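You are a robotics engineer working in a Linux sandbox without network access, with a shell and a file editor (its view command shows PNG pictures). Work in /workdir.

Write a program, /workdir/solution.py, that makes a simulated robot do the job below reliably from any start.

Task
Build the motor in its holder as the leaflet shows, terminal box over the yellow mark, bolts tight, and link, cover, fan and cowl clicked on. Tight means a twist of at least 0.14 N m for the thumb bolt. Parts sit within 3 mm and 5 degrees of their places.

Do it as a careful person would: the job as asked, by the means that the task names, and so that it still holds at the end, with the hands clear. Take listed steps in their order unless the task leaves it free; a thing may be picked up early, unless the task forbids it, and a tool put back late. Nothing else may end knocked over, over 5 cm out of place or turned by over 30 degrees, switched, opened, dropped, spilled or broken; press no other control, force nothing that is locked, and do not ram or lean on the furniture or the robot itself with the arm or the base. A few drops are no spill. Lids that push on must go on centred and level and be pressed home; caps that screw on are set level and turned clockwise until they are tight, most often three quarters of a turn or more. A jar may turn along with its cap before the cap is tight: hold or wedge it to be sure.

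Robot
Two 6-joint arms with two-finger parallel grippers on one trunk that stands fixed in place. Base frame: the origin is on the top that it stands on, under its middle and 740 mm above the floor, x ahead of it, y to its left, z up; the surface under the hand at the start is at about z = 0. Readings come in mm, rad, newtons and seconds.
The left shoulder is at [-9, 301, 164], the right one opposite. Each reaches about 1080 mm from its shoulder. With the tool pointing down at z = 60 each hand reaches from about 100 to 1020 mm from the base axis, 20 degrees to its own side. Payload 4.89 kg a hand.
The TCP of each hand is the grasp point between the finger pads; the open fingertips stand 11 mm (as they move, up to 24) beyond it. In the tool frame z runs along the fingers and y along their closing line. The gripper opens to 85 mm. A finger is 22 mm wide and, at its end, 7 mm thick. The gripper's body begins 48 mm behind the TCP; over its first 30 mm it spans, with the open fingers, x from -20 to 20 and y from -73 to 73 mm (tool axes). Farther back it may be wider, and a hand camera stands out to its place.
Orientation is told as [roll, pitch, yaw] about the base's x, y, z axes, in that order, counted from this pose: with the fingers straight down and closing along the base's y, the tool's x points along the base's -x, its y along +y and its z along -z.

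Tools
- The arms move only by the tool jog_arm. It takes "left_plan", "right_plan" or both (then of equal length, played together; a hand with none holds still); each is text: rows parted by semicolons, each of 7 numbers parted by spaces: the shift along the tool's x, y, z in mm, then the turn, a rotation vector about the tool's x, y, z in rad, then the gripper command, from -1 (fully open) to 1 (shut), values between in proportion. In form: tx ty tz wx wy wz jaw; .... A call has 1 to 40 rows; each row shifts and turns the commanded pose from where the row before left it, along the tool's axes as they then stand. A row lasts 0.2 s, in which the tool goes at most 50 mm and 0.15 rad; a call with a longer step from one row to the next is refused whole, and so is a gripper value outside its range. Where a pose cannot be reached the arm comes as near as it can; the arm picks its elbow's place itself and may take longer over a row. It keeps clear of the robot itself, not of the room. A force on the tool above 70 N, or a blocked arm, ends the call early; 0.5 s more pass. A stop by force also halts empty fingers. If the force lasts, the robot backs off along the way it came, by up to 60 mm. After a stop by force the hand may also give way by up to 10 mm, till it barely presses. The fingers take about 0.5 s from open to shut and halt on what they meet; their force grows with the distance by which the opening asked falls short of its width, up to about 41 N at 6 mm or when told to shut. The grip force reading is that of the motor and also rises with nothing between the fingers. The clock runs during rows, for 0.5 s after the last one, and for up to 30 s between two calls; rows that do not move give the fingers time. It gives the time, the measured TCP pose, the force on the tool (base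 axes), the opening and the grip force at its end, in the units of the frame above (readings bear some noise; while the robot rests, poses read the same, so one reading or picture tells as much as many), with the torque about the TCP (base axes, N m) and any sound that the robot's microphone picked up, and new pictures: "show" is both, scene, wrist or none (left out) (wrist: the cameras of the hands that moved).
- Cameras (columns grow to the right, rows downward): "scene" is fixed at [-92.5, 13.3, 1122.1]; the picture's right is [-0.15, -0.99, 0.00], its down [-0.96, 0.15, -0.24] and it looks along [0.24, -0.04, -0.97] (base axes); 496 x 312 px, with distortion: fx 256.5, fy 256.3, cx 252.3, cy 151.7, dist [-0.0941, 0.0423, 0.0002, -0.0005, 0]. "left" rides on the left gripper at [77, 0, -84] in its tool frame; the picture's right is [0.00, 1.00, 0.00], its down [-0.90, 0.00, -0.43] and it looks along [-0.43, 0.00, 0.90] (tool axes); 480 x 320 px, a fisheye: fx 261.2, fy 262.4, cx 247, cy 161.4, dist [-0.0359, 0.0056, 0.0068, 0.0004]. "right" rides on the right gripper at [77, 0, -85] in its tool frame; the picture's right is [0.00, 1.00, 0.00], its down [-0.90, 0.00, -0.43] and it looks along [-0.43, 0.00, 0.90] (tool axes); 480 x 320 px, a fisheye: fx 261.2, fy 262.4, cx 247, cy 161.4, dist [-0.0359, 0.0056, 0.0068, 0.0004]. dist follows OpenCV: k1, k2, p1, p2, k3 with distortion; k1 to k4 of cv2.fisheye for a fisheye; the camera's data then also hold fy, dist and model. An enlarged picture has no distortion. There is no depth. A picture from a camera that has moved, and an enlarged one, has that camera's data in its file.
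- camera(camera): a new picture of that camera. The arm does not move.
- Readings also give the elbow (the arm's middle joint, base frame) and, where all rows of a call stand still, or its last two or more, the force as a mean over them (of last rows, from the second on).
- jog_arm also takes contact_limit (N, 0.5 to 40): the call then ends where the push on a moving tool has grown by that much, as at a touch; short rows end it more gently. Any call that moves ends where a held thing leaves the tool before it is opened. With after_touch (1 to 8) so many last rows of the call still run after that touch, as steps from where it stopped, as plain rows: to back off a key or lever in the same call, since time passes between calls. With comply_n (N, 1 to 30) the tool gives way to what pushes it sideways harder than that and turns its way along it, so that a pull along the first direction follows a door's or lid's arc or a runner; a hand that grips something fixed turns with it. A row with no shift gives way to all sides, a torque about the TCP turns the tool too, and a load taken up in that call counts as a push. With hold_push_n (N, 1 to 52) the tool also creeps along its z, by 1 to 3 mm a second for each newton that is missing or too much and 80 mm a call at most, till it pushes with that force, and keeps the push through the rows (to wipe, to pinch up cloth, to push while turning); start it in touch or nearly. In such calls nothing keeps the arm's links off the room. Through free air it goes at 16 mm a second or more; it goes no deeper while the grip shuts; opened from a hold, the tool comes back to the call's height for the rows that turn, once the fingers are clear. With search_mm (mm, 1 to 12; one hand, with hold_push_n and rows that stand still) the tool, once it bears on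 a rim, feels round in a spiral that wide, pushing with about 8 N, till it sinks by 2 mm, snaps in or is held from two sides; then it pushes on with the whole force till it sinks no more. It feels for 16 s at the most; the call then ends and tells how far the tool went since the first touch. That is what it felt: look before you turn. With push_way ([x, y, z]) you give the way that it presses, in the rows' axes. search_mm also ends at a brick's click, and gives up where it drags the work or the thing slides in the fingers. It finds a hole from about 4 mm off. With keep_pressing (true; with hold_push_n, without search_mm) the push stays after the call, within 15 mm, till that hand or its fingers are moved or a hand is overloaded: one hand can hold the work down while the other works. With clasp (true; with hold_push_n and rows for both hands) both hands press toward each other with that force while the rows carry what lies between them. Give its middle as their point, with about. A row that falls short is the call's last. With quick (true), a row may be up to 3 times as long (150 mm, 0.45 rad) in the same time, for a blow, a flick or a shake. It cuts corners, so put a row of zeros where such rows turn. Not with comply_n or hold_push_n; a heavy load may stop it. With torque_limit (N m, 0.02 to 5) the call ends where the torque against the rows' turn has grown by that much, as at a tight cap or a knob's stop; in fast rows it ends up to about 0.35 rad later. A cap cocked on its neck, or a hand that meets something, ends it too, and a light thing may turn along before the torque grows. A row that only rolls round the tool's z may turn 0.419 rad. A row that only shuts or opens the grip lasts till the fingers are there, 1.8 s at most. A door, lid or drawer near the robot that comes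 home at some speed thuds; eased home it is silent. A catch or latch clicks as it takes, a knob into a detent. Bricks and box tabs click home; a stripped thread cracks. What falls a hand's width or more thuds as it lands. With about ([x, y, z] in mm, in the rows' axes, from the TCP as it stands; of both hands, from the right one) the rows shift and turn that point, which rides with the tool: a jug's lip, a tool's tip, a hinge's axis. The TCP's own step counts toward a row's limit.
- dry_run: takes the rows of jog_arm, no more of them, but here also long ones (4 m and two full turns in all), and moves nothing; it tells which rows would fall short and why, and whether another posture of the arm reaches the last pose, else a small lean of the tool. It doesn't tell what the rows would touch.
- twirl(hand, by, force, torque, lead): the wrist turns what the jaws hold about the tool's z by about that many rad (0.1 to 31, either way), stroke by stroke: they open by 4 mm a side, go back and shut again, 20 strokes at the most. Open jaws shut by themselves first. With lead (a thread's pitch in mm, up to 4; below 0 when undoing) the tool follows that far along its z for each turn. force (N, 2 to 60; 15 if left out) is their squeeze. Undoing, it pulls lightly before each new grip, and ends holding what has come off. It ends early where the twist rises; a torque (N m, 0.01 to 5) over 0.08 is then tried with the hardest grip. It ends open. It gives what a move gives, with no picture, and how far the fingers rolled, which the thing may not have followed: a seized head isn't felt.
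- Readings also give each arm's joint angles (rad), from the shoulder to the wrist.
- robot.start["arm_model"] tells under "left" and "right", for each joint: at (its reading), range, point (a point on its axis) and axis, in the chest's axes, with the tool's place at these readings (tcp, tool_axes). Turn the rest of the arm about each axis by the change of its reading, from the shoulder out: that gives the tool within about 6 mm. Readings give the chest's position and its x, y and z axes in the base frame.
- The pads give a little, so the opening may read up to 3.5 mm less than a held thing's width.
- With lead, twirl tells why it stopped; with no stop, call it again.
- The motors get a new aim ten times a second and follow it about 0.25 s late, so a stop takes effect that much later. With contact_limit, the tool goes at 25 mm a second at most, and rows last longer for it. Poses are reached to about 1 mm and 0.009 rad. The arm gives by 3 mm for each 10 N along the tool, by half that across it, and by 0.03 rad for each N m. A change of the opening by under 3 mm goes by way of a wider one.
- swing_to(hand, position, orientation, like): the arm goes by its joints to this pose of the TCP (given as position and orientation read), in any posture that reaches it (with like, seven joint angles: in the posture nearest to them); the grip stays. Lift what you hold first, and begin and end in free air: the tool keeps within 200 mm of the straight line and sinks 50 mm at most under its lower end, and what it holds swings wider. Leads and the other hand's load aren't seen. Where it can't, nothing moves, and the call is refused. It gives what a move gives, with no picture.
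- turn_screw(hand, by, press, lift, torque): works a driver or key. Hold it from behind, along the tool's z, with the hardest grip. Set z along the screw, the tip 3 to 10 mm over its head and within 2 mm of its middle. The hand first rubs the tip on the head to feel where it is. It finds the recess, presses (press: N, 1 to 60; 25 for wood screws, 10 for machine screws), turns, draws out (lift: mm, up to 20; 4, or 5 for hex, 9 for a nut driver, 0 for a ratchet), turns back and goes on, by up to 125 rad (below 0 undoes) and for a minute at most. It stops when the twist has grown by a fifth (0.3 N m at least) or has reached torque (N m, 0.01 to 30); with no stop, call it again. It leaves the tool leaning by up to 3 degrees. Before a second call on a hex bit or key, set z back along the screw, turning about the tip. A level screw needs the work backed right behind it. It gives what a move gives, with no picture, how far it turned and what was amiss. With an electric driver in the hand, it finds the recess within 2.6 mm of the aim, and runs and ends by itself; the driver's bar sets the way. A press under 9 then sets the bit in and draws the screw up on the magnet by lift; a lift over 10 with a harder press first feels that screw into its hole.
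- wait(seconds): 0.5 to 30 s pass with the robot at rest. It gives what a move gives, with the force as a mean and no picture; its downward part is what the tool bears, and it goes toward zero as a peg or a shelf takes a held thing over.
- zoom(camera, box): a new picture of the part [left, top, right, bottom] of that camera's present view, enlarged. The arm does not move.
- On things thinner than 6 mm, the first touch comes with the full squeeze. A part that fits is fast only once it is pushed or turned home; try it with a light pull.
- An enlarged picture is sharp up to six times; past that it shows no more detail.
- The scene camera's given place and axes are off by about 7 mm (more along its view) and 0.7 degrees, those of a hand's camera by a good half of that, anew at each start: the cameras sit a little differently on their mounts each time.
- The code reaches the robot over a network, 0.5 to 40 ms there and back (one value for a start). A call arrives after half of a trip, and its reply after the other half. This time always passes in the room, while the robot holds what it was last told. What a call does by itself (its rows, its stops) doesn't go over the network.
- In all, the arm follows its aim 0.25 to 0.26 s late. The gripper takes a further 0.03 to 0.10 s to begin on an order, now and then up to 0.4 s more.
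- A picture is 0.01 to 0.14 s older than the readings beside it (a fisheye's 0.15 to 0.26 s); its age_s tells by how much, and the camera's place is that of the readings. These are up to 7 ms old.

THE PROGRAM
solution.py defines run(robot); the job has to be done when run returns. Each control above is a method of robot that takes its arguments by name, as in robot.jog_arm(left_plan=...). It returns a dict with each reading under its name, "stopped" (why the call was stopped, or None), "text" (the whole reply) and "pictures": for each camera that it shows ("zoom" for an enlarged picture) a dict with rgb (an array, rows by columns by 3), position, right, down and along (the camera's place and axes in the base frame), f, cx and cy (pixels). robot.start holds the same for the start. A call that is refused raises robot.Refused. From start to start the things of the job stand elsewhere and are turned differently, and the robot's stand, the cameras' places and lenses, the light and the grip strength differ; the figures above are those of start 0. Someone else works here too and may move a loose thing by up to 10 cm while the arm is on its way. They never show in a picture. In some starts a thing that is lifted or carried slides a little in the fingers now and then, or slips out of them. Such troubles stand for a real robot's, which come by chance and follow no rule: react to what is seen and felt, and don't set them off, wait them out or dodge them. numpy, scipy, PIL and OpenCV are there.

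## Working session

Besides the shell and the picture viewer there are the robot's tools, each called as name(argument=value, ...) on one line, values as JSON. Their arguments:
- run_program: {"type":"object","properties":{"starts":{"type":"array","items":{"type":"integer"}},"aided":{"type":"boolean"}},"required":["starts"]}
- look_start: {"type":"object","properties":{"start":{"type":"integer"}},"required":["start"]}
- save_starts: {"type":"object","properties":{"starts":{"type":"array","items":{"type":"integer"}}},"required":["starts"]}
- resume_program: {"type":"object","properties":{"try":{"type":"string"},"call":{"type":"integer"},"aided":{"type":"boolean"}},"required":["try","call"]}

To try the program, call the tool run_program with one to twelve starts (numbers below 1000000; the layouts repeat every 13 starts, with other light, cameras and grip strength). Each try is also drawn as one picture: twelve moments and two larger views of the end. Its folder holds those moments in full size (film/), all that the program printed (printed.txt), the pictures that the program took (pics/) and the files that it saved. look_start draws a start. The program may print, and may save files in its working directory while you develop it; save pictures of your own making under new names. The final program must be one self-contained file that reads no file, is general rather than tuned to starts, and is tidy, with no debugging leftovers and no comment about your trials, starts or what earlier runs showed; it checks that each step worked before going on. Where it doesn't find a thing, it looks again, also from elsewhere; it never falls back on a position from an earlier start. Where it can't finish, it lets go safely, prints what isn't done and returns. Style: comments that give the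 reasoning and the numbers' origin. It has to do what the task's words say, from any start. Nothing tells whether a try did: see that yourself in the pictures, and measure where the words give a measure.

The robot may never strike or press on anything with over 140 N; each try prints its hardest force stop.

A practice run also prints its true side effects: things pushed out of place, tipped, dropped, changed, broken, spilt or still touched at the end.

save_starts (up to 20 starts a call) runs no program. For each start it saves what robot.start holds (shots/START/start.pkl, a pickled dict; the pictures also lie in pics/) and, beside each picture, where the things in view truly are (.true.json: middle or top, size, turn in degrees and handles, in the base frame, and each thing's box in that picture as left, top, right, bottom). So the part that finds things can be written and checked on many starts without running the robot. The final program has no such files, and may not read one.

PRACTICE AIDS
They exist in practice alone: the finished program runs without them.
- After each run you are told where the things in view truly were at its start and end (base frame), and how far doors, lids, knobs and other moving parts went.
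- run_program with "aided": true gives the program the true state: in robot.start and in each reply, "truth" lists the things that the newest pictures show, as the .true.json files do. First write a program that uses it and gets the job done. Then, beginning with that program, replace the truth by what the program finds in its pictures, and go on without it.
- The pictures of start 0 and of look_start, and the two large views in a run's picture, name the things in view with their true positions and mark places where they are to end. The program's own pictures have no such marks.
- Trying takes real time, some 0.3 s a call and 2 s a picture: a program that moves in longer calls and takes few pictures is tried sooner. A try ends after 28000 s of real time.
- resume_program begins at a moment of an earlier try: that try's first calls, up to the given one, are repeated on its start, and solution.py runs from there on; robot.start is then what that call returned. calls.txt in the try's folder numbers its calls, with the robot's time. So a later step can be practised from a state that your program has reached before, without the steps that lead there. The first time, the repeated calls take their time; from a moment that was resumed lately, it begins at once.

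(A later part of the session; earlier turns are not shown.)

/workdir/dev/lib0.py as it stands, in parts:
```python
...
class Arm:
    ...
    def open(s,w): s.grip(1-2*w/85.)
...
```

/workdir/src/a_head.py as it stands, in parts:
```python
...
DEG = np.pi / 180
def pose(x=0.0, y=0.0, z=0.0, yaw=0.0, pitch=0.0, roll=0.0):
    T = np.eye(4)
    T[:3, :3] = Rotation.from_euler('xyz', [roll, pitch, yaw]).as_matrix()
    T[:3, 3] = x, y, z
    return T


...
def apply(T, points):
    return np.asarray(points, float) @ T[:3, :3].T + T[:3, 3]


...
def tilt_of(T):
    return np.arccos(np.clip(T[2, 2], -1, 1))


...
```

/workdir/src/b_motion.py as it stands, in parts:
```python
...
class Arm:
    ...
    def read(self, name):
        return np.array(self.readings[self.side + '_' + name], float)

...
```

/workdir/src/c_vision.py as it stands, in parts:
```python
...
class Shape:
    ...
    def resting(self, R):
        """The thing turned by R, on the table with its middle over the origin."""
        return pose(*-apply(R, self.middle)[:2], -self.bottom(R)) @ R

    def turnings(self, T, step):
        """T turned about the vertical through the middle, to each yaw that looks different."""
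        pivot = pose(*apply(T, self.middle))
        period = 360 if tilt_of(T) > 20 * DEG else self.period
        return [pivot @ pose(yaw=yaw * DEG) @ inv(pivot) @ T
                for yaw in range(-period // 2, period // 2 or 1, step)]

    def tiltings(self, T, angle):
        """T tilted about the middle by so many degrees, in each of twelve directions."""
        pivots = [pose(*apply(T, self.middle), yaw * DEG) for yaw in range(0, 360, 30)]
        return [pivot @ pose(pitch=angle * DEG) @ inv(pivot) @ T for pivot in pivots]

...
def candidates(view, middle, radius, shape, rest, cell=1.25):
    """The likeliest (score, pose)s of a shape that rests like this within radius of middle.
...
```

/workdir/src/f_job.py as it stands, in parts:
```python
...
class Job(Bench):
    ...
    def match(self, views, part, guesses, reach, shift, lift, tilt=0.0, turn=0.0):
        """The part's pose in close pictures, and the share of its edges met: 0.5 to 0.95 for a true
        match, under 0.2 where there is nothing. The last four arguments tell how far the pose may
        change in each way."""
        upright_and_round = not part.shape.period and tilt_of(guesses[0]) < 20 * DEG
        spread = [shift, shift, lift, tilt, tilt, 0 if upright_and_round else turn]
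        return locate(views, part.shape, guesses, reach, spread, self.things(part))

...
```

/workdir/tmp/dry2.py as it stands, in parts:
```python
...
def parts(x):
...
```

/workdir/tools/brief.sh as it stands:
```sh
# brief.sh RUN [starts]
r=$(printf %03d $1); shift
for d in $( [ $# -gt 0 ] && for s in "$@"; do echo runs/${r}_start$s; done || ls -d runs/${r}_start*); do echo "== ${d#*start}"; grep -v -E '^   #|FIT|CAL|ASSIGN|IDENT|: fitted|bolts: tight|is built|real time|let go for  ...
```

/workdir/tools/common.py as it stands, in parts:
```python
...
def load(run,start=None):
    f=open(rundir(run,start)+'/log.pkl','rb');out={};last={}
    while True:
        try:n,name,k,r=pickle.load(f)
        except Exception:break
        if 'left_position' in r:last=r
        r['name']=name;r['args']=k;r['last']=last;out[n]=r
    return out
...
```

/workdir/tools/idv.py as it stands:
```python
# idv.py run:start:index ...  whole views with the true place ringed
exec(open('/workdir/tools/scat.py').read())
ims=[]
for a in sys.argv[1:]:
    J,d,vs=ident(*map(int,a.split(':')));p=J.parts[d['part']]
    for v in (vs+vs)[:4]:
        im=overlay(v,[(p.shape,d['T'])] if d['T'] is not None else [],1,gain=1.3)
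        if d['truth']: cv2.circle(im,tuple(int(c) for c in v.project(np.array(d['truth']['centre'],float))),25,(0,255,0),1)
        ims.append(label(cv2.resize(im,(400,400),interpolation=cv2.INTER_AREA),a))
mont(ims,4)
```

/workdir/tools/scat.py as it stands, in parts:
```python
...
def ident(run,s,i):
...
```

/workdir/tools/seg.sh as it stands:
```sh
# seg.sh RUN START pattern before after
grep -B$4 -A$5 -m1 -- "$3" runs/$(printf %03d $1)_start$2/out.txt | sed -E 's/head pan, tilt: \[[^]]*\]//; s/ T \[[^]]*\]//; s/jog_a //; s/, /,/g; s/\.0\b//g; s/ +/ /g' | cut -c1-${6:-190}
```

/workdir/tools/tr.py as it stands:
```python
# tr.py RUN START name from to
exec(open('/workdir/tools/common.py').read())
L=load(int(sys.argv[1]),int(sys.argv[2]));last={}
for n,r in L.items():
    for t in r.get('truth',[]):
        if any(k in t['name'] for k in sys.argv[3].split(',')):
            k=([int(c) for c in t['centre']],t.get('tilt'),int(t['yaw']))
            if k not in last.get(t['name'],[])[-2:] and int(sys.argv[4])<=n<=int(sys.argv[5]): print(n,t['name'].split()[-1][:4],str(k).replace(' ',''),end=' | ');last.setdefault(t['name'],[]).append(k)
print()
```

```bash
cd /workdir; bash tools/brief.sh 34 26 29 30 38 39 41 42 44 45 | cut -c1-150
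```

```text
== 26
 TESTDROP drive shield row 7 of 9 [198.05 -29.1 100. ]
 INSPECT drive shield lead [198. -30. 43.] -> ([94.7,9.5,9.2],179) true [([95,10,9],180)]
 CHOOSE drive shield left 45 OVER lean 1 drop 0 cost 11 8
 CHOOSE link right 180 STAND lean 0 drop 0 cost 45 0
 CHOOSE link right 90 lean 24 drop 0 cost 113 37
 TESTDROP link row 7 of 16 [ 98.59 149.85 140. ]
 INSPECT link lead [ 99. 125. 10.] -> False true []
 INSPECT link lead [ 41. 283. 10.] -> False true []
link: it was not found
 INSPECT link lead [199. 129. 10.] -> ([195.2,130.6,8],90) true [([195,131,8],90)]
 CHOOSE link left 90 STAND lean 45 drop 0 cost 0 0
cover: it is not where it was seen
 INSPECT cover lead [ 78. 301. 12.] -> ([78.9,300.5,12.4],1) true [([79,301,13],0)]
 CHOOSE cover left 0 STAND lean 45 drop 0 cost 181 0
cover: it would not go in
 INSPECT cover lead [255. 121. 30.] -> ([254,121.6,29.9],0) true [([254,122,31],0)]
cover: it would not go in
 INSPECT cover lead [254. 122. 30.] -> ([254,121.8,29.9],1) true [([254,122,31],0)]
 CHOOSE cover left 270 lean 1 drop 0 cost 0 22
 TESTDROP sleeve row 7 of 13 [271.81 90.5 138.85]
 INSPECT sleeve lead [259. 66. 5.] -> ([283.4,110.3,5],0) true [([283,110,5],0)]
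 TESTDROP first bolt row 4 of 15 [ 316.04 -233.62 220. ]
 INSPECT first bolt lead [ 303. -204. 38.] -> ([295.4,-210.3,6.9],84) true [([344,-175,42],0),([296,-210,7],84)]
 CHOOSE first bolt right 0 lean 39 drop 7.8 cost 43 0
== 29
 TESTDROP first bearing row 10 of 12 [197.75 -30.14 100. ]
 INSPECT first bearing lead [198. -30. 52.] -> ([198.1,-1.6,53.2],12) true [([198,-2,54],10),([279,255,17],0)]
first bearing: it is not in the fingers (32.5 mm)
 INSPECT first bearing lead [198. -2. 53.] -> ([197.6,-1.6,53.4],12) true [([198,-2,54],10),([279,255,17],0)]
first bearing: it is not in the fingers (32.6 mm)
 INSPECT first bearing lead [198. -2. 53.] -> ([197.7,-1.6,53.9],11) true [([198,-2,54],10),([279,255,17],0)]
 CHOOSE first bearing left 90 lean 11 drop 3.5 cost 49 15
first bearing: it is not in the fingers (32.2 mm)
 INSPECT first bearing lead [198. -2. 54.] -> ([197.7,-1.6,53.5],11) true [([198,-2,54],10),([279,255,17],0)]
 CHOOSE first bearing left 0 lean 11 drop 3.5 cost 56 15
 TESTDROP cover row 1 of 10 [128.05 193.29 103.81]
 INSPECT cover lead [131. 165. 12.] -> ([120.3,213.4,12.4],0) true [([120,213,13],0)]
 TESTDROP second bearing row 6 of 12 [234.68 99.61 134.58]
 INSPECT second bearing lead [227. 73. 4.] -> ([239.8,119.9,4],0) true [([198,-30,52],0),([240,120,4],0)]
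 TESTDROP second bolt row 5 of 10 [ 250.39 -160.2 180.06]
 INSPECT second bolt lead [ 238. -137. 38.] -> ([309.7,-135.7,7],84) true [([198,10,86],0),([309,-136,7],84)]
 CHOOSE second bolt left 0 lean 39 drop 7.8 cost 0 0
fan: it is not where it was seen
 INSPECT fan lead [ 145. -212. 9.] -> ([145.1,-212.5,9],0) true [([145,-213,9],0)]
== 30
 TESTDROP stator row 1 of 9 [291.8 122.08 120. ]
 INSPECT stator lead [292. 122. 20.] -> ([320,115.1,20],0) true [([308,116,20],0)]
 TESTDROP rotor row 2 of 10 [ 329.15 -120.32 200. ]
 INSPECT rotor lead [ 308. -105. 54.] -> False true [([425,-125,16],90)]
 INSPECT rotor lead [ 351. -135. 58.] -> ([425.7,-125,15.9],90) true [([425,-125,16],90)]
 CHOOSE rotor right 70 LAY w10 lean 0 drop 60 cost 45 0
 INSPECT rotor lead [258. 120. 16.] -> ([257.2,117.9,15.9],90) true [([257,118,16],90)]
 CHOOSE rotor right 180 lean 45 drop 7.8 cost 9 30
sleeve: stopped in row 8 (right hand): the held thing left the tool
 INSPECT sleeve lead [268. 119. 5.] -> ([275,181,5],0) true [([275,181,5],0)]
 TESTDROP fan row 7 of 11 [200.11 -85.51 169.69]
 INSPECT fan lead [199. -65. 9.] -> False true [([213,-214,9],0)]
 INSPECT fan lead [ 205. -178. 9.] -> ([212.9,-213.8,9],0) true [([213,-214,9],0)]
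 TESTDROP cowl row 5 of 13 [ 152.02 -213.18 149.3 ]
 INSPECT cowl lead [ 159. -186. 12.] -> ([115.7,-224.1,12.5],0) true [([116,-224,13],0)]
== 38
 TESTDROP first bearing row 3 of 11 [246.06 133.96 100. ]
 INSPECT first bearing lead [237. 105. 4.] -> ([252.3,156.3,4],0) true [([252,156,4],0),([319,232,17],0)]
 TESTDROP link row 10 of 22 [147.9 52.75 140. ]
 INSPECT link lead [164. 29. 10.] -> ([135.5,86.9,10.9],89) true [([136,86,11],90)]
 CHOOSE link right 180 STAND lean 44 drop 0 cost 0 0
 TESTDROP second bearing row 3 of 11 [283.13 153.26 119.17]
 INSPECT second bearing lead [268. 126. 4.] -> ([291.8,172.7,4.1],0) true [([198,-30,52],0),([292,173,4],0)]
 TESTDROP fan row 2 of 10 [ 165.63 -213.09 160. ]
 INSPECT fan lead [ 166. -213. 9.] -> ([161.9,-212.7,9.1],0) true [([162,-213,9],0)]
== 39
 TESTDROP drive shield row 7 of 9 [197.86 -30.07 100. ]
 INSPECT drive shield lead [198. -30. 43.] -> False true [([2,90,9],180)]
 INSPECT drive shield lead [ 79. 100. 9.] -> ([2.3,89.8,9],180) true [([2,90,9],180)]
 CHOOSE drive shield left 45 OVER lean 0 drop 0 cost 42 35
drive shield: the other hand missed it
 INSPECT drive shield lead [ 3. 94. 10.] -> ([5.9,100.8,9.2],179) true [([6,101,9],180)]
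 CHOOSE drive shield left 225 OVER lean 1 drop 0 cost 9 7
 CHOOSE link right 180 STAND lean 12 drop 0 cost 35 0
 TESTDROP rotor row 6 of 12 [ 262.37 -119.92 200. ]
 INSPECT rotor lead [244. -97. 54.] -> False true [([235,-296,16],90)]
 INSPECT rotor lead [ 343. -231. 58.] -> False true [([235,-296,16],90)]
rotor: it was not found
 INSPECT rotor lead [ 238. -289. 16.] -> ([235.6,-296.2,15.9],90) true [([235,-296,16],90)]
 CHOOSE rotor left 30 LAY w36 lean 0 drop 51.6 cost 15 0
 INSPECT rotor lead [258. 120. 16.] -> ([257.5,108.5,15.9],89) true [([257,108,16],90)]
 CHOOSE rotor left 180 lean 44 drop 7.8 cost 0 30
 TESTDROP sleeve row 3 of 13 [330.81 187.76 116.68]
 INSPECT sleeve lead [316. 164. 5.] -> ([338.1,200.3,5],0) true [([338,200,5],0)]
 TESTDROP cowl row 7 of 14 [ 216.17 -194.82 145.7 ]
 INSPECT cowl lead [ 214. -168. 12.] -> ([218.9,-216.6,12.5],0) true [([219,-217,13],0)]
== 41
 TESTDROP first bearing row 8 of 13 [220.41 51.77 100. ]
 INSPECT first bearing lead [213. 25. 4.] -> ([230.6,68.7,4.1],0) true [([231,68,4],0),([330,282,17],0)]
 CHOOSE link right 180 STAND lean 12 drop 0 cost 57 0
 TESTDROP sleeve row 12 of 14 [211.24 -4.68 162.03]
 INSPECT sleeve lead [198. -30. 83.] -> False true [([295,66,7],90)]
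 INSPECT sleeve lead [380. 295. 18.] -> False true [([295,66,7],90)]
sleeve: it was not found
 INSPECT sleeve lead [154. -52. 8.] -> False true [([295,66,7],90)]
 INSPECT sleeve lead [295. 65. 8.] -> ([294.8,66.3,8],90) true [([295,66,7],90)]
 CHOOSE sleeve left 80 LAY w19 lean 0 drop 21.2 cost 0 0
 INSPECT sleeve lead [ 199. -240. 8.] -> ([199.9,-239.8,8],90) true [([200,-239,7],90)]
 CHOOSE sleeve left 180 lean 45 drop 11.8 cost 0 49
sleeve: it is not where it was seen
 INSPECT sleeve lead [154. -56. 8.] -> False true [([200,-239,7],90)]
 INSPECT sleeve lead [ 194. -124. 5.] -> False true [([200,-239,7],90)]
 INSPECT sleeve lead [221. -59. 8.] -> False true [([200,-239,7],90)]
 INSPECT sleeve lead [198. -30. 83.] -> False true [([200,-239,7],90)]
sleeve: it was not found
 INSPECT sleeve lead [154. -9. 8.] -> ([148.8,-54.9,8.1],91) true [([200,-239,7],90)]
sleeve: neither hand can get at it
 INSPECT sleeve lead [155. -9. 8.] -> False true [([200,-239,7],90)]
 INSPECT sleeve lead [179. -74. 8.] -> ([153,-53.5,14.2],88) true [([200,-239,7],90)]
 CHOOSE sleeve left -90 LAY w11 lean 40 drop 18.6 cost 54 0
sleeve: it is not in the fingers (0 mm)
 INSPECT sleeve lead [153. -52. 14.] -> False true [([200,-239,7],90)]
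sleeve: it was not found
 INSPECT sleeve lead [ 201. -240. 8.] -> ([199.9,-239.6,8],90) true [([200,-239,7],90)]
 CHOOSE sleeve left -150 LAY w19 lean 0 drop 21.2 cost 0 0
 INSPECT sleeve lead [258. 120. 8.] -> ([256.8,119.3,8],89) true [([257,119,7],90)]
 CHOOSE sleeve left 0 lean 44 drop 11.8 cost 0 49
 INSPECT second bearing lead [330. 282. 17.] -> ([330.2,281.8,15.4],0) true [([198,-30,52],0),([330,282,17],0)]
 TESTDROP second bearing row 10 of 13 [219.69 22.69 152.92]
 INSPECT second bearing lead [210. -4. 4.] -> ([222,37.2,11.1],0) true [([198,-30,52],0),([222,37,12],0)]
 CHOOSE second bearing left 90 lean 24 drop 2 cost 50 33
 TESTDROP fan row 6 of 9 [175.36 -77.45 170.67]
 INSPECT fan lead [188. -54. 9.] -> ([171.3,-91.9,16.1],0) true [([171,-92,17],0)]
== 42
 INSPECT stator lead [226. 140. 20.] -> ([225.6,140.1,20.1],1) true [([214,134,20],0)]
 CHOOSE stator right 210 lean 1 drop 0 cost 0 0
 TESTDROP cover row 1 of 11 [124.43 221.65 100. ]
 INSPECT cover lead [124. 222. 12.] -> ([125.2,222.6,12.4],1) true [([125,223,13],0)]
 CHOOSE cover right 90 lean 1 drop 0 cost 0 22
 TESTDROP sleeve row 8 of 12 [234.3 46.71 149.24]
 INSPECT sleeve lead [222. 20. 5.] -> ([226.4,27.3,13.3],2) true [([226,27,13],0)]
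 CHOOSE sleeve right 90 lean 11 drop 6.3 cost 55 53
 TESTDROP second bolt row 4 of 7 [ 243.72 -100.74 187.93]
 INSPECT second bolt lead [220. -85. 38.] -> ([166,-130.8,7],84) true [([166,-131,7],84),([199,10,86],0)]
 CHOOSE second bolt left 0 lean 39 drop 7.8 cost 48 0
 TESTDROP fan row 4 of 9 [ 178.13 -146.42 165.37]
 INSPECT fan lead [ 183. -117. 9.] -> ([180.1,-157.8,9.1],0) true [([180,-158,9],0)]
== 44
 INSPECT stator lead [258. 116. 20.] -> ([259.5,119.6,20],0) true [([247,118,20],0)]
 CHOOSE cover right 90 lean 24 drop 0 cost 2 22
 TESTDROP second bearing row 7 of 11 [213.37 52.47 143.96]
 INSPECT second bearing lead [208. 25. 4.] -> ([214.8,65.7,4.1],0) true [([215,66,4],0),([198,-31,52],0)]
 TESTDROP rear shield row 2 of 11 [ 53.96 -180.4 107.48]
 INSPECT rear shield lead [ 71. -161. 13.] -> ([35.9,-198.4,13.1],0) true [([36,-198,13],0)]
 TESTDROP fan row 7 of 10 [186.29 -82.19 171.36]
 INSPECT fan lead [193. -55. 9.] -> ([190.1,-119.9,9],180) true [([190,-120,9],180)]
 CHOOSE fan left 210 OVER lean 0 drop 2.5 cost 53 53
 TESTDROP cowl row 3 of 13 [ 182.5 -288.74 129.51]
 INSPECT cowl lead [ 182. -261. 12.] -> ([181.7,-294.3,12.8],1) true [([182,-294,13],0)]
 CHOOSE cowl left 240 lean 1 drop 0 cost 0 7
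== 45
 CHOOSE cover right 180 STAND lean 12 drop 0 cost 43 0
 TESTDROP rotor row 8 of 10 [198.05 20.84 200. ]
 INSPECT rotor lead [199. 21. 68.] -> ([197.1,20.5,82],97) true [([342,90,16],90)]
 CHOOSE rotor right 90 LAY w10 lean 0 drop 0 cost 55 0
rotor: it is not where it was seen
 INSPECT rotor lead [339. 81. 16.] -> ([341.7,89.9,15.9],90) true [([342,90,16],90)]
 CHOOSE rotor left 10 LAY w36 lean 0 drop 45.5 cost 0 0
 INSPECT rotor lead [ 238. -130. 16.] -> ([238.4,-131.2,15.9],90) true [([239,-131,16],90)]
 CHOOSE rotor left 0 lean 45 drop 7.8 cost 0 30
 TESTDROP rear shield row 6 of 12 [107.77 -72.31 135.4 ]
 INSPECT rear shield lead [126. -56. 13.] -> ([111.5,-78.6,13.1],0) true [([112,-79,13],0)]
rear shield: stopped in row 8 (right hand): the held thing left the tool
 INSPECT rear shield lead [159. -24. 13.] -> ([64.9,-76.3,13],0) true [([65,-76,13],0)]
 TESTDROP first bolt row 6 of 10 [263.41 18.74 207.09]
 INSPECT first bolt lead [242. 33. 38.] -> ([250.1,81.2,10.9],92) true [([250,81,11],92),([356,-149,42],0)]
 CHOOSE first bolt right 30 lean 48 drop 7.9 cost 28 0
fan: it is not where it was seen
 INSPECT fan lead [ 199. -196. 9.] -> ([198.2,-196.6,9.1],0) true [([198,-197,9],0)]
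 TESTDROP cowl row 7 of 14 [ 215.72 -148.92 145.5 ]
 INSPECT cowl lead [ 214. -119. 12.] -> ([218.8,-160,12.6],0) true [([218,-160,13],0)]
```

```bash
cd /workdir; export OMP_NUM_THREADS=1 OPENBLAS_NUM_THREADS=1; python tools/tr.py 34 35 rear,cover,link,stator 330 470; grep -n -E "heard|pop" runs/034_start35/out.txt | sed -E 's/\[[^]]*\]//g' | cut -c1-260; python - <<'E'
exec(open('/workdir/tools/common.py').read())
L=load(34,35)
for n,r in L.items():
    if r.get('heard'): print(n,r['heard'])
print(L[403]['text'][-900:])
E
cat tools/scat.py; sed -n 20,60p tools/common.py
```

```text
330 stat ([135,-30,68],0,-90) | 330 shie ([80,-108,17],11,-83) | 330 link ([107,-30,77],0,-90) | 330 cove ([107,-30,79],0,90) | 393 shie ([80,-108,17],11,-84) | 395 shie ([80,-107,56],11,-84) | 396 shie ([150,-32,152],2,-91) | 398 shie ([150,-32,139],2,-90) | 399 shie ([148,-32,137],2,-90) | 400 shie ([148,-31,99],2,-90) | 401 shie ([148,-31,98],2,-90) | 403 stat ([135,-28,69],1,-90) | 403 shie ([148,-27,98],1,-89) | 403 link ([107,-28,78],1,-90) | 403 cove ([107,-28,79],1,90) | 404 stat ([135,-29,68],0,-89) | 404 shie ([148,-28,98],0,-89) | 404 link ([107,-29,77],0,-89) | 404 cove ([107,-29,79],0,90) | 431 stat ([136,-29,107],0,-89) | 431 shie ([149,-28,136],0,-89) | 431 link ([108,-29,116],0,-89) | 431 cove ([108,-29,118],0,90) | 432 stat ([136,-31,107],1,-90) | 432 shie ([148,-30,136],1,-89) | 432 link ([107,-31,116],1,-89) | 432 cove ([107,-31,117],1,90) | 434 stat ([136,-32,93],1,-89) | 434 shie ([147,-32,123],1,-89) | 434 link ([107,-33,101],1,-89) | 434 cove ([107,-33,103],1,90) | 435 stat ([136,-32,93],1,-90) | 435 shie ([148,-32,123],1,-89) | 436 stat ([136,-33,93],3,-89) | 436 shie ([147,-33,123],3,-89) | 436 link ([107,-34,101],3,-89) | 436 cove ([107,-34,102],3,91) | 437 stat ([135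,-33,93],7,-89) | 437 shie ([144,-32,124],7,-89) | 437 link ([106,-33,99],7,-89) | 437 cove ([106,-33,100],7,90) | 438 stat ([135,-33,93],9,-89) | 438 shie ([143,-32,124],9,-89) | 438 link ([105,-33,98],9,-89) | 438 cove ([105,-33,100],8,90) | 439 stat ([135,-32,93],9,-89) | 439 shie ([142,-32,125],9,-89) | 439 cove ([105,-33,99],9,90) | 440 stat ([134,-33,93],10,-89) | 440 shie ([141,-32,124],10,-89) | 440 link ([105,-33,97],10,-89) | 440 cove ([104,-33,99],10,91) | 442 stat ([133,-31,76],10,-89) | 442 shie ([136,-32,117],51,-88) | 442 link ([103,-32,79],10,-88) | 442 cove ([103,-32,81],10,91) | 443 stat ([135,-30,68],0,-90) | 443 shie ([138,-30,114],53,-89) | 443 link ([107,-30,77],0,-90) | 443 cove ([107,-30,79],0,90) | 
229:   #177 318s jog_a r   F  T  w 22.1 44.5 {'contact_limit': 6} heard: snap | stopped in row 9 (right hand): the force on the tool changed by as much as was asked; the commanded pose now lies on the row's line, as far along as t
261:   #201 350s jog_a r   F  T  w 30.0 45.1  heard: snap
313:   #240 401s jog_a r   F  T  w 29.9 0.0  heard: thud
515:   #403 756s jog_a l   F  T  w 55.0 44.1 {'hold_push_n': 10, 'search_mm': 4, 'push_way': } the left tool went since the first touch:  | heard: pop
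547:   #429 812s jog_a l   F  T  w 29.8 44.9  heard: snap
177 snap
201 snap
240 thud
403 pop
429 snap
left_position: [149.1, -29.6, 116.7]
left_orientation: [-0.002, 0.199, -0.991]
left_force: [-0.6, -6.3, 7.5]
left_mean force: [0.85, 0.68, 7.09]
left_ft_torque: [-0.19, -0.14, 0.01]
left_grip_width: 55.0
left_gripper_force: 44.1
left_joint angles: [1.068, 0.133, 0.0, 2.007, 1.943, 1.553, 0.075]
left_elbow: [79.4, 369.0, 584.6]
right_position: [-108.0, -246.9, 618.1]
right_orientation: [-0.004, -0.004, 1.745]
right_force: [-0.6, -0.1, 0.5]
right_mean force: [-0.04, 0.01, -0.07]
right_ft_torque: [-0.02, 0.01, 0.0]
right_grip_width: 68.5
right_gripper_force: 0.1
right_joint angles: [1.758, -0.368, 0.0, 1.07, 0.705, 1.574, 0.01]
right_elbow: [81.0, -568.0, 560.3]
left joints allow a turn about the tool's z of: [3.142, -2.967]
the left tool went since the first touch: [-0.9, 4.2, -0.9]
chest position: [0.0, 0.0, 164.1]
chest axes: [[1.0, 0.0, 0.0], [0.0, 1.0, 0.0], [0.0, 0.0, 1.0]]
heard: pop
exec(open('/workdir/tools/common.py').read())
def records(kind,parts=None,run=29):
    for s in starts(run):
        L=load(run,s);fallen=[]
        for d in pickle.load(open(rundir(run,s)+'/scatter.pkl','rb')):
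            if d['kind']=='inspect': fallen.append(d['part'])
            if d['kind']!=kind or parts and d['part'] not in parts: continue
            J=Job.__new__(Job);J.parts=leaflet_steps();J.holder=d['holder'];J.leaflet=d['leaflet'];J.racks={globals()[k]:T for k,T in d['racks'].items()};J.disturbed=set()
            for k,(p,T) in enumerate(zip(J.parts,d['places'])): p.place=None if k in fallen else T;p.host=None
            d['start']=s;d['fallen']=list(fallen)
            yield J,d,[vw(L[n],d['mounts']) if kind=='inspect' else (vw(L[n[0]],d['mounts']),n[1]) for n in d['ns']]
def crop(v,at,r,size=300,items=()):
    c=v.project(at);R=norm(v.project(at+v.camera[:3,0]*r)-c);k=size/2/R
    im=cv2.warpAffine((255*(v.picture['rgb'][...,::-1]/255.)**0.8*1.2).clip(0,255).astype(np.uint8),np.float32([[k,0,size/2-c[0]*k],[0,k,size/2-c[1]*k]]),(size,size),flags=cv2.INTER_CUBIC)
    for sh,T in items:
        uv,n,s=sh.drawn(v,T,())
        for u in uv[s]: cv2.circle(im,tuple(np.round(((u-c)*k+size/2)*16).astype(int)),10,(255,0,255),-1,cv2.LINE_AA,4)
    return im
_L={}
def ident(run,s,i):
    if (run,s) not in _L: _L.clear();_L[run,s]=load(run,s)
    L=_L[run,s];d=pickle.load(open(rundir(run,s)+'/ids.pkl','rb'))[i]
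    class R: start=pickle.load(open('/workdir/shots/0/start.pkl','rb'))
    J=Job(R);J.holder=d['holder'];J.leaflet=d['leaflet'];J.racks={globals()[k]:T for k,T in d['racks'].items()}
    for a in J.arms: a.mount=d['mounts'][a.side]
    for p,T,P in zip(J.parts,d['places'],d['plays']): p.place,p.play=T,P
    p=J.parts[d['part']];vs=[vw(L[n],d['mounts']) for n in d['ns']];J.arm=[a for a in J.arms if a.side==vs[0].side][0]
    c=[t for n in d['ns'] for t in L[n].get('truth',[]) if KIND.get(t['name']) is p.shape and not any(q is not p and q.place is not None and q.shape is p.shape and norm(apply(q.place,q.shape.middle)-t['centre'])<8 for q in J.parts)]
    d['truth']=min(c,key=lambda t:norm(apply(d['lead'],p.shape.middle)-t['centre'])) if c else None;d['start']=s
    return J,d,vs
    im=cv2.resize(np.clip(v.picture['rgb'][...,::-1]*float(gain),0,255).astype(np.uint8),None,fx=sc,fy=sc,interpolation=cv2.INTER_CUBIC if sc>=1 else cv2.INTER_AREA)
    for sh,T in items:
        uv,n,s=sh.drawn(v,T,others)
        for u in uv[s]: cv2.circle(im,tuple(np.round(((u+.5)*sc-.5)*16).astype(int)),int(12*max(sc,1)),(255,0,255),-1,cv2.LINE_AA,4)
    return im
def label(im,t):
    cv2.putText(im,t,(3,14),0,.45,(0,255,255),1);return im
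def mont(ims,cols,out='/workdir/tmp/a.png'):
    h=max(i.shape[0] for i in ims);w=max(i.shape[1] for i in ims)
    M=np.zeros(((len(ims)+cols-1)//cols*h,cols*w,3),np.uint8)
    for k,i in enumerate(ims): M[k//cols*h:k//cols*h+i.shape[0],k%cols*w:k%cols*w+i.shape[1]]=i
    cv2.imwrite(out,M)
def truth0(layout):
    th={}
    for f in glob.glob(f'/workdir/shots/{layout%13}/pics/*.true.json'):
        for t in json.load(open(f))['things']: th[(t['name'],tuple(t['centre']))]=t
    return list(th.values())
def tpose(t):
    T=pose(*t['centre'][:2],t['foot_top_z'][0],t['yaw']*DEG)
    return T@pose(0,12.5) if 'stator' in t['name'] else T
KIND={'drive shield':DRIVE_SHIELD,'ball bearing':BEARING,'small stator':STATOR,'delta link':LINK,'terminal cover':COVER,'rotor':ROTOR,'spacer sleeve':SLEEVE,'rear shield':REAR_SHIELD,'thumb bolt':BOLT,'fan':FAN,'fan cowl':COWL,'drilled block':BLOCK,'holder':HOLDER}
FLOOR={'ball bearing':13,'spacer sleeve':13,'rotor':4,'thumb bolt':4}
def fits(run,start):
    out=[]
    try:f=open(rundir(run,start)+'/fits.pkl','rb')
    except OSError:return out
    while True:
        try:out.append(pickle.load(f))
        except Exception:return out
def fview(L,f):
    r=L[f['n']];return vw(r,{r['args']['camera']:f['mount']})
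def ftruth(L,f):
    c=[t for t in L[f['n']].get('truth',[]) if KIND.get(t['name']) is globals()[f['shape']]]
    return min(c,key=lambda t:norm((tpose(t)-f['T'])[:3,3])) if c else None
```

```bash
cd /workdir; export OMP_NUM_THREADS=1 OPENBLAS_NUM_THREADS=1; grep IDENT runs/034_start43/out.txt | cut -c1-130 | sed 's/array//g'; grep IDENT runs/034_start40/out.txt | sed -n 5,8p | cut -c1-130;  python tools/idv.py 34:43:0 34:43:5 34:40:6
```

```text
  IDENT 0 #193 rotor share 0.17 (([231.8, -47.9,  15.9]), 90, ([-0.8,  0.7])) cpu 17
  IDENT 1 #205 rotor share 0.16 (([ 451.7, -154.2,   15.9]), 90, ([ 0., -1.])) cpu 21
  IDENT 2 #232 rotor share 0.38 (([196.6, -38.9,  81.9]), 88, ([ 0., -1.])) cpu 24
  IDENT 3 #244 rotor share 0.26 (([250.8, -66.9,  47.3]), 91, ([-0.8,  0.6])) cpu 16
  IDENT 4 #256 rotor share 0.20 (([149.8, -27.5,  40.6]), 91, ([ 0., -1.])) cpu 14
  IDENT 5 #268 rotor share 0.19 (([213.8, 260.9,  15.9]), 90, ([-0., -1.])) cpu 17
  IDENT 6 #280 rotor share 0.21 (([154.8, -27.4,  51.7]), 92, ([-0.,  1.])) cpu 16
  IDENT 7 #307 rotor share 0.27 (([192.7, -97.2,  16. ]), 91, ([-1., -0.])) cpu 20
  IDENT 8 #319 rotor share 0.18 (([148.5, -45.7,  16. ]), 89, ([ 1., -0.])) cpu 22
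  IDENT 9 #331 rotor share 0.21 (([150.1, -34. ,  88.8]), 90, ([1., 0.])) cpu 15
  IDENT 10 #343 rotor share 0.19 (([238.9, -80.3,  37.6]), 91, ([-1. ,  0.2])) cpu 15
  IDENT 11 #355 rotor share 0.31 (([199.5, -30. ,  75. ]), 90, ([-0.2,  1. ])) cpu 17
  IDENT 12 #382 rotor share 0.30 (([242.9, -46.4,   2.3]), 83, ([ 0., -1.])) cpu 13
  IDENT 13 #394 rotor share 0.26 (([194. , -93.8,  16. ]), 89, ([-1., -0.])) cpu 14
  IDENT 14 #406 rotor share 0.20 (([  32.3, -181.9,   15.9]), 89, ([-0.3,  0.9])) cpu 15
  IDENT 15 #418 rotor share 0.23 (([ 231.4, -102.9,   61.2]), 3, ([ 0. , -0.1])) cpu 13
  IDENT 16 #430 rotor share 0.20 (([152.7, -27.3,  46.2]), 92, ([-0.,  1.])) cpu 15
  IDENT 17 #457 rotor share 0.22 (([ 447.1, -146.4,   34. ]), 89, ([ 0., -1.])) cpu 16
  IDENT 18 #469 rotor share 0.19 (([502.7, 181.7,  55.6]), 91, ([-0.9,  0.5])) cpu 16
  IDENT 19 #481 rotor share 0.29 (([456.8, 120.4,  27.9]), 91, ([0.1, 1. ])) cpu 16
  IDENT 20 #493 rotor share 0.22 (([144.3, -16.8,  16. ]), 91, ([-0.,  1.])) cpu 16
  IDENT 21 #520 rotor share 0.29 (([463.4, 155. ,  23.4]), 91, ([-0.2, -1. ])) cpu 18
  IDENT 22 #532 rotor share 0.35 (([469. , 137. ,  16.2]), 88, ([-0.2, -1. ])) cpu 25
  IDENT 23 #544 rotor share 0.37 (([ 439.3, -126.2,   20.5]), 86, ([-0.1, -1. ])) cpu 22
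  IDENT 24 #556 rotor share 0.41 (([ 434.6, -105.9,   17. ]), 82, ([-0.2, -1. ])) cpu 26
  IDENT 25 #568 rotor share 0.38 (([ 440.4, -125.3,   39.3]), 90, ([-0., -1.])) cpu 20
  IDENT 26 #599 rotor share 0.21 (([191.4, -95.8,  15.9]), 90, ([-1., -0.])) cpu 16
  IDENT 27 #611 rotor share 0.13 (([283.9, -91.3,  39.1]), 91, ([-0.8,  0.6])) cpu 16
  IDENT 28 #623 rotor share 0.16 (([442.1,  16.8,  26.9]), 90, ([0.2, 1. ])) cpu 13
  IDENT 29 #635 rotor share 0.40 (([197. , -30.3,  76.5]), 107, ([-0.,  1.])) cpu 19
  IDENT 30 #672 rotor share 0.20 (([251.1, 576.5,  16. ]), 91, ([-1.,  0.])) cpu 18
  IDENT 31 #685 rotor share 0.36 (([ 446.2, -123.6,   26.8]), 80, ([-0.,  1.])) cpu 18
  IDENT 32 #697 rotor share 0.46 (([ 447.9, -128.1,   29.9]), 80, ([-0.1, -1. ])) cpu 20
  IDENT 4 #341 first bolt share 0.26 (array([ 309.5, -176.3,   17.9]), 84, array([-0.3, -0.9])) cpu 11
  IDENT 5 #353 first bolt share 0.77 (array([ 300.4, -204. ,   36.6]), 77, array([-1. , -0.1])) cpu 13
  IDENT 6 #384 first bolt share 0.72 (array([ 180.7, -122.1,    6.9]), 84, array([-1. ,  0.1])) cpu 16
  IDENT 7 #435 second bolt share 0.41 (array([ 156.9, -124.3,    6.9]), 84, array([0.3, 0.9])) cpu 16
```

View /workdir/tmp/a.png

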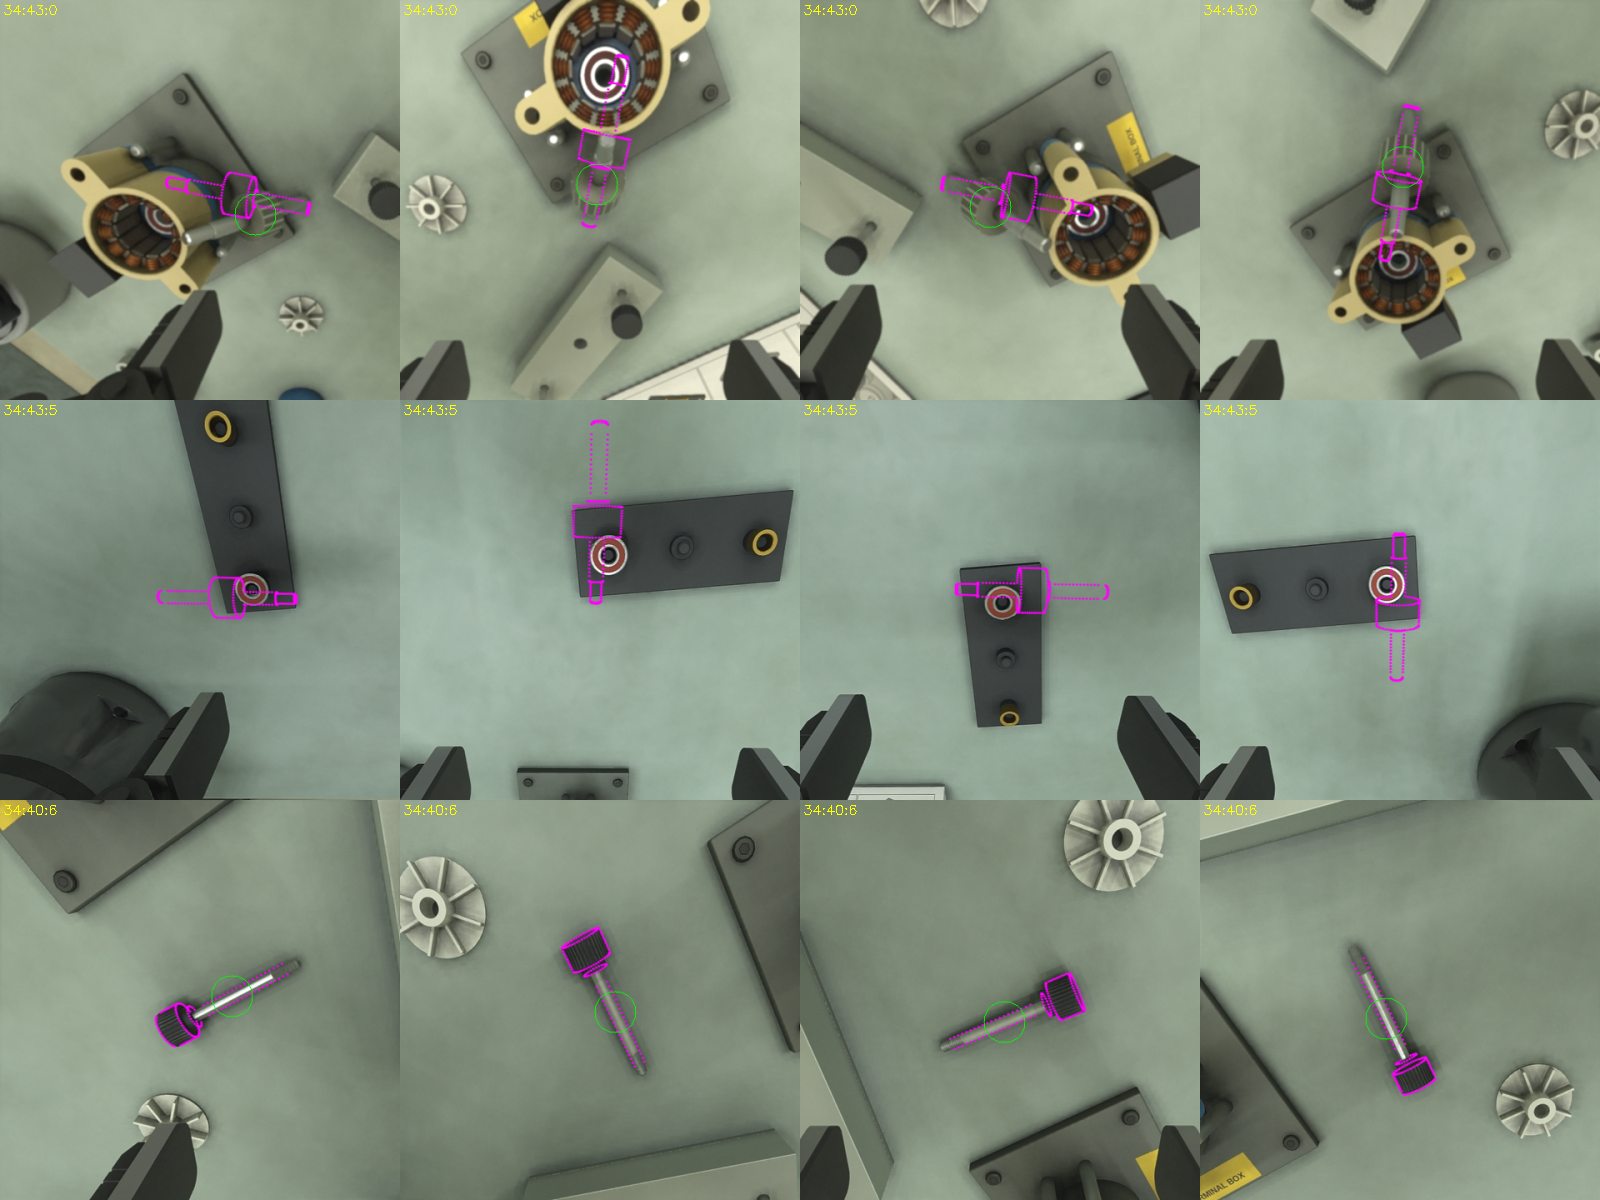

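```bash
cd /workdir; export OMP_NUM_THREADS=1 OPENBLAS_NUM_THREADS=1; cat > tmp/t1.py <<'E'
exec(open('/workdir/tools/scat.py').read())
from multiprocessing import Pool
def one(i):
    J,d,vs=ident(34,43,i);p=J.parts[d['part']];sh=p.shape;o=['%d lead %s size %s'%(i,apply(d['lead'],sh.middle).round(),vs[0].image.shape)]
    for ang in (20,35,50):
        t=time.process_time()
        rest=sh.resting(pose(pitch=ang*DEG))
        G=sh.turnings(pose(*apply(d['lead'],sh.middle)[:2])@rest,15)
        T,s=J.match(vs,p,G,50,50,10,.15,.15)
        T2,s2=J.match(vs,p,sh.tiltings(T,5),3,3,3,.15,.15)
        o.append('   %d: %s tilt %.0f %s share %.2f -> %s %.0f %.2f cpu %.0f'%(ang,apply(T,sh.middle).round(),tilt_of(T)/DEG,T[:2,2],s,apply(T2,sh.middle).round(),tilt_of(T2)/DEG,s2,time.process_time()-t))
        t=time.process_time()
        for v in vs[::2]:
            try:o.append('       cand '+' '.join('%.2f%s%s'%(sc,apply(T,sh.middle)[:2].round(),T[:2,2].round(1)) for sc,T in candidates(v,apply(d['lead'],sh.middle),100,sh,rest)[:3])+' cpu %.0f'%(time.process_time()-t))
            except Exception as e:o.append(str(e))
    return '\n'.join(o)
with Pool(2) as P:
    for o in P.imap(one,[0,3,10,15]):print(o)
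E
timeout 550 python tmp/t1.py
```

```text
0 lead [242. -58.  54.] size (480, 480, 3)
   20: [207. -29.  42.] tilt 21 [ 0.25 -0.25] share 0.39 -> [207. -32.  43.] 23 0.35 cpu 4
       cand 0.31[254.  13.][ 0.3 -0.1] 0.25[257. -72.][0.3 0.2] 0.24[ 238. -141.][0.1 0.3] cpu 0
       cand 0.30[162. -90.][ 0.2 -0.3] 0.25[227. -92.][-0.3  0.1] 0.23[198. -93.][0.  0.3] cpu 0
   35: [200. -34.  47.] tilt 35 [-0.55 -0.14] share 0.38 -> [198. -30.  43.] 33 0.36 cpu 3
       cand 0.25[ 224. -151.][0.4 0.4] 0.23[253.  14.][-0.4 -0.4] 0.22[177. -32.][-0.4  0.4] cpu 0
       cand 0.25[162. -91.][0.4 0.4] 0.25[241. -82.][-0.6 -0. ] 0.24[218. -71.][-0.6  0.1] cpu 0
   50: [208. -36.  75.] tilt 50 [-0.67  0.38] share 0.27 -> [207. -36.  83.] 53 0.24 cpu 4
       cand 0.28[166. -30.][0.8 0. ] 0.26[146. -90.][0.7 0.3] 0.26[227. -53.][-0.5  0.6] cpu 0
       cand 0.33[246. -56.][-0.7 -0.4] 0.29[ 278. -102.][0.7 0.3] 0.29[231. -55.][-0.8 -0. ] cpu 0
3 lead [197. -39.  82.] size (480, 480, 3)
   20: [192. -28.  37.] tilt 20 [ 0.29 -0.16] share 0.49 -> [193. -24.  37.] 21 0.51 cpu 3
       cand 0.32[172. -84.][0.3 0. ] 0.31[239.   9.][ 0.1 -0.3] 0.29[193.  20.][ 0.2 -0.3] cpu 0
       cand 0.31[149. -76.][-0.1  0.3] 0.27[204. -79.][-0.2  0.3] 0.27[199. -31.][-0.3  0.1] cpu 0
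   35: [177. -43.  17.] tilt 37 [0.52 0.32] share 0.44 -> [176. -41.  25.] 38 0.37 cpu 2
       cand 0.33[172. -85.][0.5 0.3] 0.28[174.  29.][ 0.4 -0.4] 0.25[183. -23.][ 0.5 -0.3] cpu 0
       cand 0.29[247. -63.][-0.4  0.4] 0.25[212. -95.][-0.3  0.5] 0.25[222.  25.][-0.5 -0.3] cpu 0
   50: [179. -62.  21.] tilt 50 [0.37 0.66] share 0.27 -> [181. -60.  26.] 47 0.27 cpu 2
       cand 0.31[223. -58.][-0.7 -0.3] 0.29[230. -21.][-0.7 -0.3] 0.29[207. -59.][-0.8 -0. ] cpu 0
       cand 0.30[210. -48.][0.3 0.7] 0.29[183.   1.][ 0.3 -0.7] 0.29[173. -41.][-0.8 -0.1] cpu 0
10 lead [ 162. -100.   58.] size (480, 480, 3)
   20: [213. -82.  41.] tilt 20 [-0.08  0.34] share 0.17 -> [212. -85.  48.] 16 0.16 cpu 3
       cand 0.35[169. -80.][0.3 0. ] 0.29[ 214. -152.][0.1 0.3] 0.27[198. -25.][ 0.2 -0.3] cpu 0
       cand 0.40[ 194. -175.][-0.3  0.1] 0.26[ 146. -102.][-0.1 -0.3] 0.25[ 210. -112.][-0.3 -0.1] cpu 0
   35: [197. -67.  47.] tilt 35 [0.41 0.39] share 0.25 -> [200. -64.  45.] 30 0.26 cpu 4
       cand 0.34[171. -85.][0.5 0.3] 0.27[ 218. -158.][-0.1  0.6] 0.25[236. -84.][-0.4  0.4] cpu 0
       cand 0.27[ 196. -172.][-0.5  0.2] 0.25[221. -96.][-0.4 -0.4] 0.21[154. -92.][-0.3 -0.5] cpu 0
   50: [202. -64.  56.] tilt 51 [-0.4   0.66] share 0.27 -> [206. -63.  58.] 51 0.27 cpu 4
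       cand 0.32[234. -32.][-0.8 -0. ] 0.29[209. -79.][ 0.8 -0.1] 0.27[211. -64.][0.8 0.1] cpu 0
       cand 0.27[171. -51.][0.8 0. ] 0.27[243. -61.][-0.6  0.5] 0.26[218. -72.][ 0.6 -0.5] cpu 0
15 lead [ 200. -171.   58.] size (480, 480, 3)
   20: [ 208. -178.   12.] tilt 20 [-0.3   0.15] share 0.37 -> [ 208. -175.    4.] 18 0.39 cpu 4
       cand 0.29[ 211. -182.][ 0.3 -0.1] 0.22[ 265. -134.][-0.3 -0.1] 0.22[ 250. -119.][-0.1 -0.3] cpu 0
       cand 0.37[ 194. -171.][-0.3  0.2] 0.30[146. -92.][-0.1 -0.3] 0.27[ 211. -101.][-0.3 -0.2] cpu 0
   35: [ 204. -178.   13.] tilt 34 [ 0.28 -0.49] share 0.26 -> [ 201. -178.    6.] 29 0.30 cpu 4
       cand 0.29[ 174. -105.][ 0.3 -0.5] 0.25[ 234. -106.][ 0.3 -0.5] 0.21[ 210. -182.][ 0.5 -0.2] cpu 0
       cand 0.28[ 196. -170.][-0.5  0.3] 0.24[229. -98.][-0.5 -0.2] 0.22[161. -90.][-0.4 -0.4] cpu 0
   50: [ 208. -176.   -1.] tilt 50 [-0.66 -0.39] share 0.24 -> [ 208. -175.   -3.] 50 0.25 cpu 4
       cand 0.28[ 174. -104.][0.7 0.3] 0.27[209. -90.][-0.8  0.1] 0.25[ 224. -161.][0.4 0.7] cpu 0
       cand 0.26[ 190. -148.][-0.4  0.7] 0.24[249. -96.][-0.8 -0.1] 0.24[228. -90.][ 0.8 -0.1] cpu 0
```

```bash
cd /workdir; for r in $(ls runs | cut -c1-3 | sort -u); do n=$(ls -d runs/${r}_* | wc -l); [ $n -ge 4 ] && echo "$r n=$n: $(grep -H -E '^[a-z].*left the tool' runs/${r}_*/out.txt | sed -E 's/runs.[0-9]*_start//; s/.out.txt//; s/stopped in //; s/ \(.*//' | tr '\n' ';')"; done
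```

```text
021 n=12: 
022 n=4: 
023 n=4: 2:drive shield: row 8;
024 n=4: 
025 n=12: 13:link: row 7;
027 n=8: 
028 n=8: 
029 n=8: 
031 n=8: 
032 n=12: 57:drive shield: row 9;
033 n=12: 30:first bearing: row 7;39:rear shield: row 8;41:cowl: row 7;
034 n=12: 30:sleeve: row 8;45:rear shield: row 8;
```

```bash
cd /workdir; for r in 021 025 027 032 033; do echo "== $r"; grep -H -E '^[a-z]' runs/${r}_*/out.txt | grep -v -E 'fitted$|tight$|is built|real time|practice' | sed -E 's/runs.[0-9]*_start//; s/.out.txt//; s/stopped in //; s/; the commanded.*//' | cut -c1-90 | head -24; done; bash tools/seg.sh 34 30 "left the tool" 3 2 200;  bash tools/seg.sh 34 45 "left the tool" 3 2 200; bash tools/seg.sh 33 41 "left the tool" 3 2 200
```

```text
== 021
== 025
11:flipped link [ 182.01 -100.18   10.05]
13:stator: it is not where it was seen
13:link: row 7 (right hand): the held thing left the tool
14:link: it is not in the fingers (0.0 mm)
14:link: it is not in the fingers (30.0 mm)
14:link: it was not found
15:drive shield: it is not in the fingers (0.0 mm)
15:the first bolt is not tight yet
15:the second bolt is not tight yet
15:the first bolt is not tight yet
15:the second bolt is not tight yet
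15:the first bolt is not tight yet
15:the second bolt is not tight yet
15:the first bolt is not tight yet
15:the second bolt is not tight yet
15:the first bolt is not tight yet
15:the second bolt is not tight yet
16:stator: it is not where it was seen
18:second bearing: it is not in the fingers (0.0 mm)
18:second bearing: it was not found
19:first bearing: it is not in the fingers (0.1 mm)
19:second bearing: it is not where it was seen
19:second bearing: it was not found
19:second bearing: it was not found
== 027
15:stator: it is not where it was seen
23:cowl: out of reach
26:first bearing: it was not found
26:link: it is not where it was seen
29:rotor: neither hand can get at it
29:rotor: neither hand can get at it
29:rotor: neither hand can get at it
29:rotor: neither hand can get at it
29:rotor: neither hand can get at it
29:rotor: neither hand can get at it
29:rotor: neither hand can get at it
29:rotor: neither hand can get at it
29:rotor: neither hand can get at it
30:drive shield: it is not in the fingers (0.0 mm)
30:stator: it is not in the fingers (0.2 mm)
30:first bolt: it was not found
30:second bolt: it is not in the fingers (0.1 mm)
30:second bolt: it is not where it was seen
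30:second bolt: it is not in the fingers (0.4 mm)
30:second bolt: it is not where it was seen
30:second bolt: it is not where it was seen
30:second bolt: neither hand can get at it
30:second bolt: neither hand can get at it
30:second bolt: neither hand can get at it
== 032
47:rotor: it would not go in
48:link: it is not in the fingers (0.2 mm)
48:link: it was not found
52:rear shield: it does not sit right
53:first bearing: it would not go in
53:rear shield: it does not sit right
56:rear shield: it is not in the fingers (0.0 mm)
57:drive shield: row 9 (left hand): the held thing left the tool
57:rear shield: it does not sit right
== 033
30:drive shield: it is not in the fingers (0.3 mm)
30:first bearing: row 7 (right hand): the held thing left the tool
30:first bearing: it is not where it was seen
30:rotor: it is not in the fingers (0.2 mm)
38:fan: it is not in the fingers (0.0 mm)
39:rear shield: row 8 (right hand): the held thing left the tool
39:rear shield: the left arm did not get there
41:link: it is not where it was seen
41:rear shield: it does not sit right
41:rear shield: it is not in the fingers (0.1 mm)
41:cowl: row 7 (left hand): the held thing left the tool
44:cover: out of reach
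44:cover: it was not found
44:cover: the right arm has no room to look
44:cover: it is not where it was seen
45:rear shield: it does not sit right
 #303 556s r [326.5,248.2,39.9] [-0.002,0.002,-1.047] F [0.03,-0.22,0.37] w 14.5 24 
 #304 zoom {'camera': 'right','box': [201,169,280,248]}
 #305 558s r [326.9,247,79.2] [-0.002,0.002,-1.047] F [-0.6,0.4,-0.1] w 14.5 23.6 
 #306 560s r [268.2,118.6,131.2] [0.003,0.007,-1.047] F [0.1,-0.8,0.9] w 0.2 19.4 stopped in row 8 (right hand): the held thing left the tool; the commanded pose is now the measured one
 #307 561s r [268.6,119.6,130.8] [0.003,0.007,-1.047] F [-0.22,-0.15,0.16] w 26.2 0.1 
 #308 562s r [268.5,120.8,161.1] [0.003,0.007,-1.047] F [-0.1,0.3,0.5] w 26.2 0 
 #381 678s r [110.5,-79.5,27.8] [-0.007,0.003,1.499] F [-0.21,-0.3,2.45] w 56.1 35.3 
 #382 zoom {'camera': 'right','box': [131,85,366,320]}
 #383 680s r [111.6,-79.7,67.4] [-0.007,0.003,1.499] F [0.4,0.3,-0.1] w 56.1 35.3 
 #384 682s r [158.7,-24.4,157.4] [-0.009,0.005,1.543] F [-0.4,-0.1,-0.1] w 0 25.8 stopped in row 8 (right hand): the held thing left the tool; the commanded pose is now the measured one
 #385 683s r [158.6,-24.8,157.1] [-0.009,0.005,1.543] F [0.16,0.05,-0.01] w 66.5 0 
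 #386 684s r [158.5,-25.8,186] [-0.009,0.005,1.543] F [0.8,0.2,0.3] w 66.5 0 
 #295 529s r [198.6,-30.5,111] [0,0.005,2.133] F [-1.06,-1.1,5.51] w 55.1 24.5 
 #296 zoom {'camera': 'right','box': [132,81,370,320]}
 #297 530s r [197.6,-31.1,149.5] [-0.003,0.007,2.131] F [0.1,1.1,-0.6] w 55.1 24.8 
 #298 532s r [198.3,-31.6,169.1] [-0.001,0.002,2.105] F [0.5,0.1,0.7] w 0.1 19.5 | stopped in row 5 (right hand): the held thing left the tool; the commanded pose is now the measured one
 #299 534s r [198.3,-31.6,169.1] [-0.001,0.002,2.105] F [-0.1,0,0.16] w 66.2 0.1 
 #300 535s r [198.8,-31.9,198.6] [-0.001,0.002,2.105] F [0.8,0,0.2] w 66.2 0 
```

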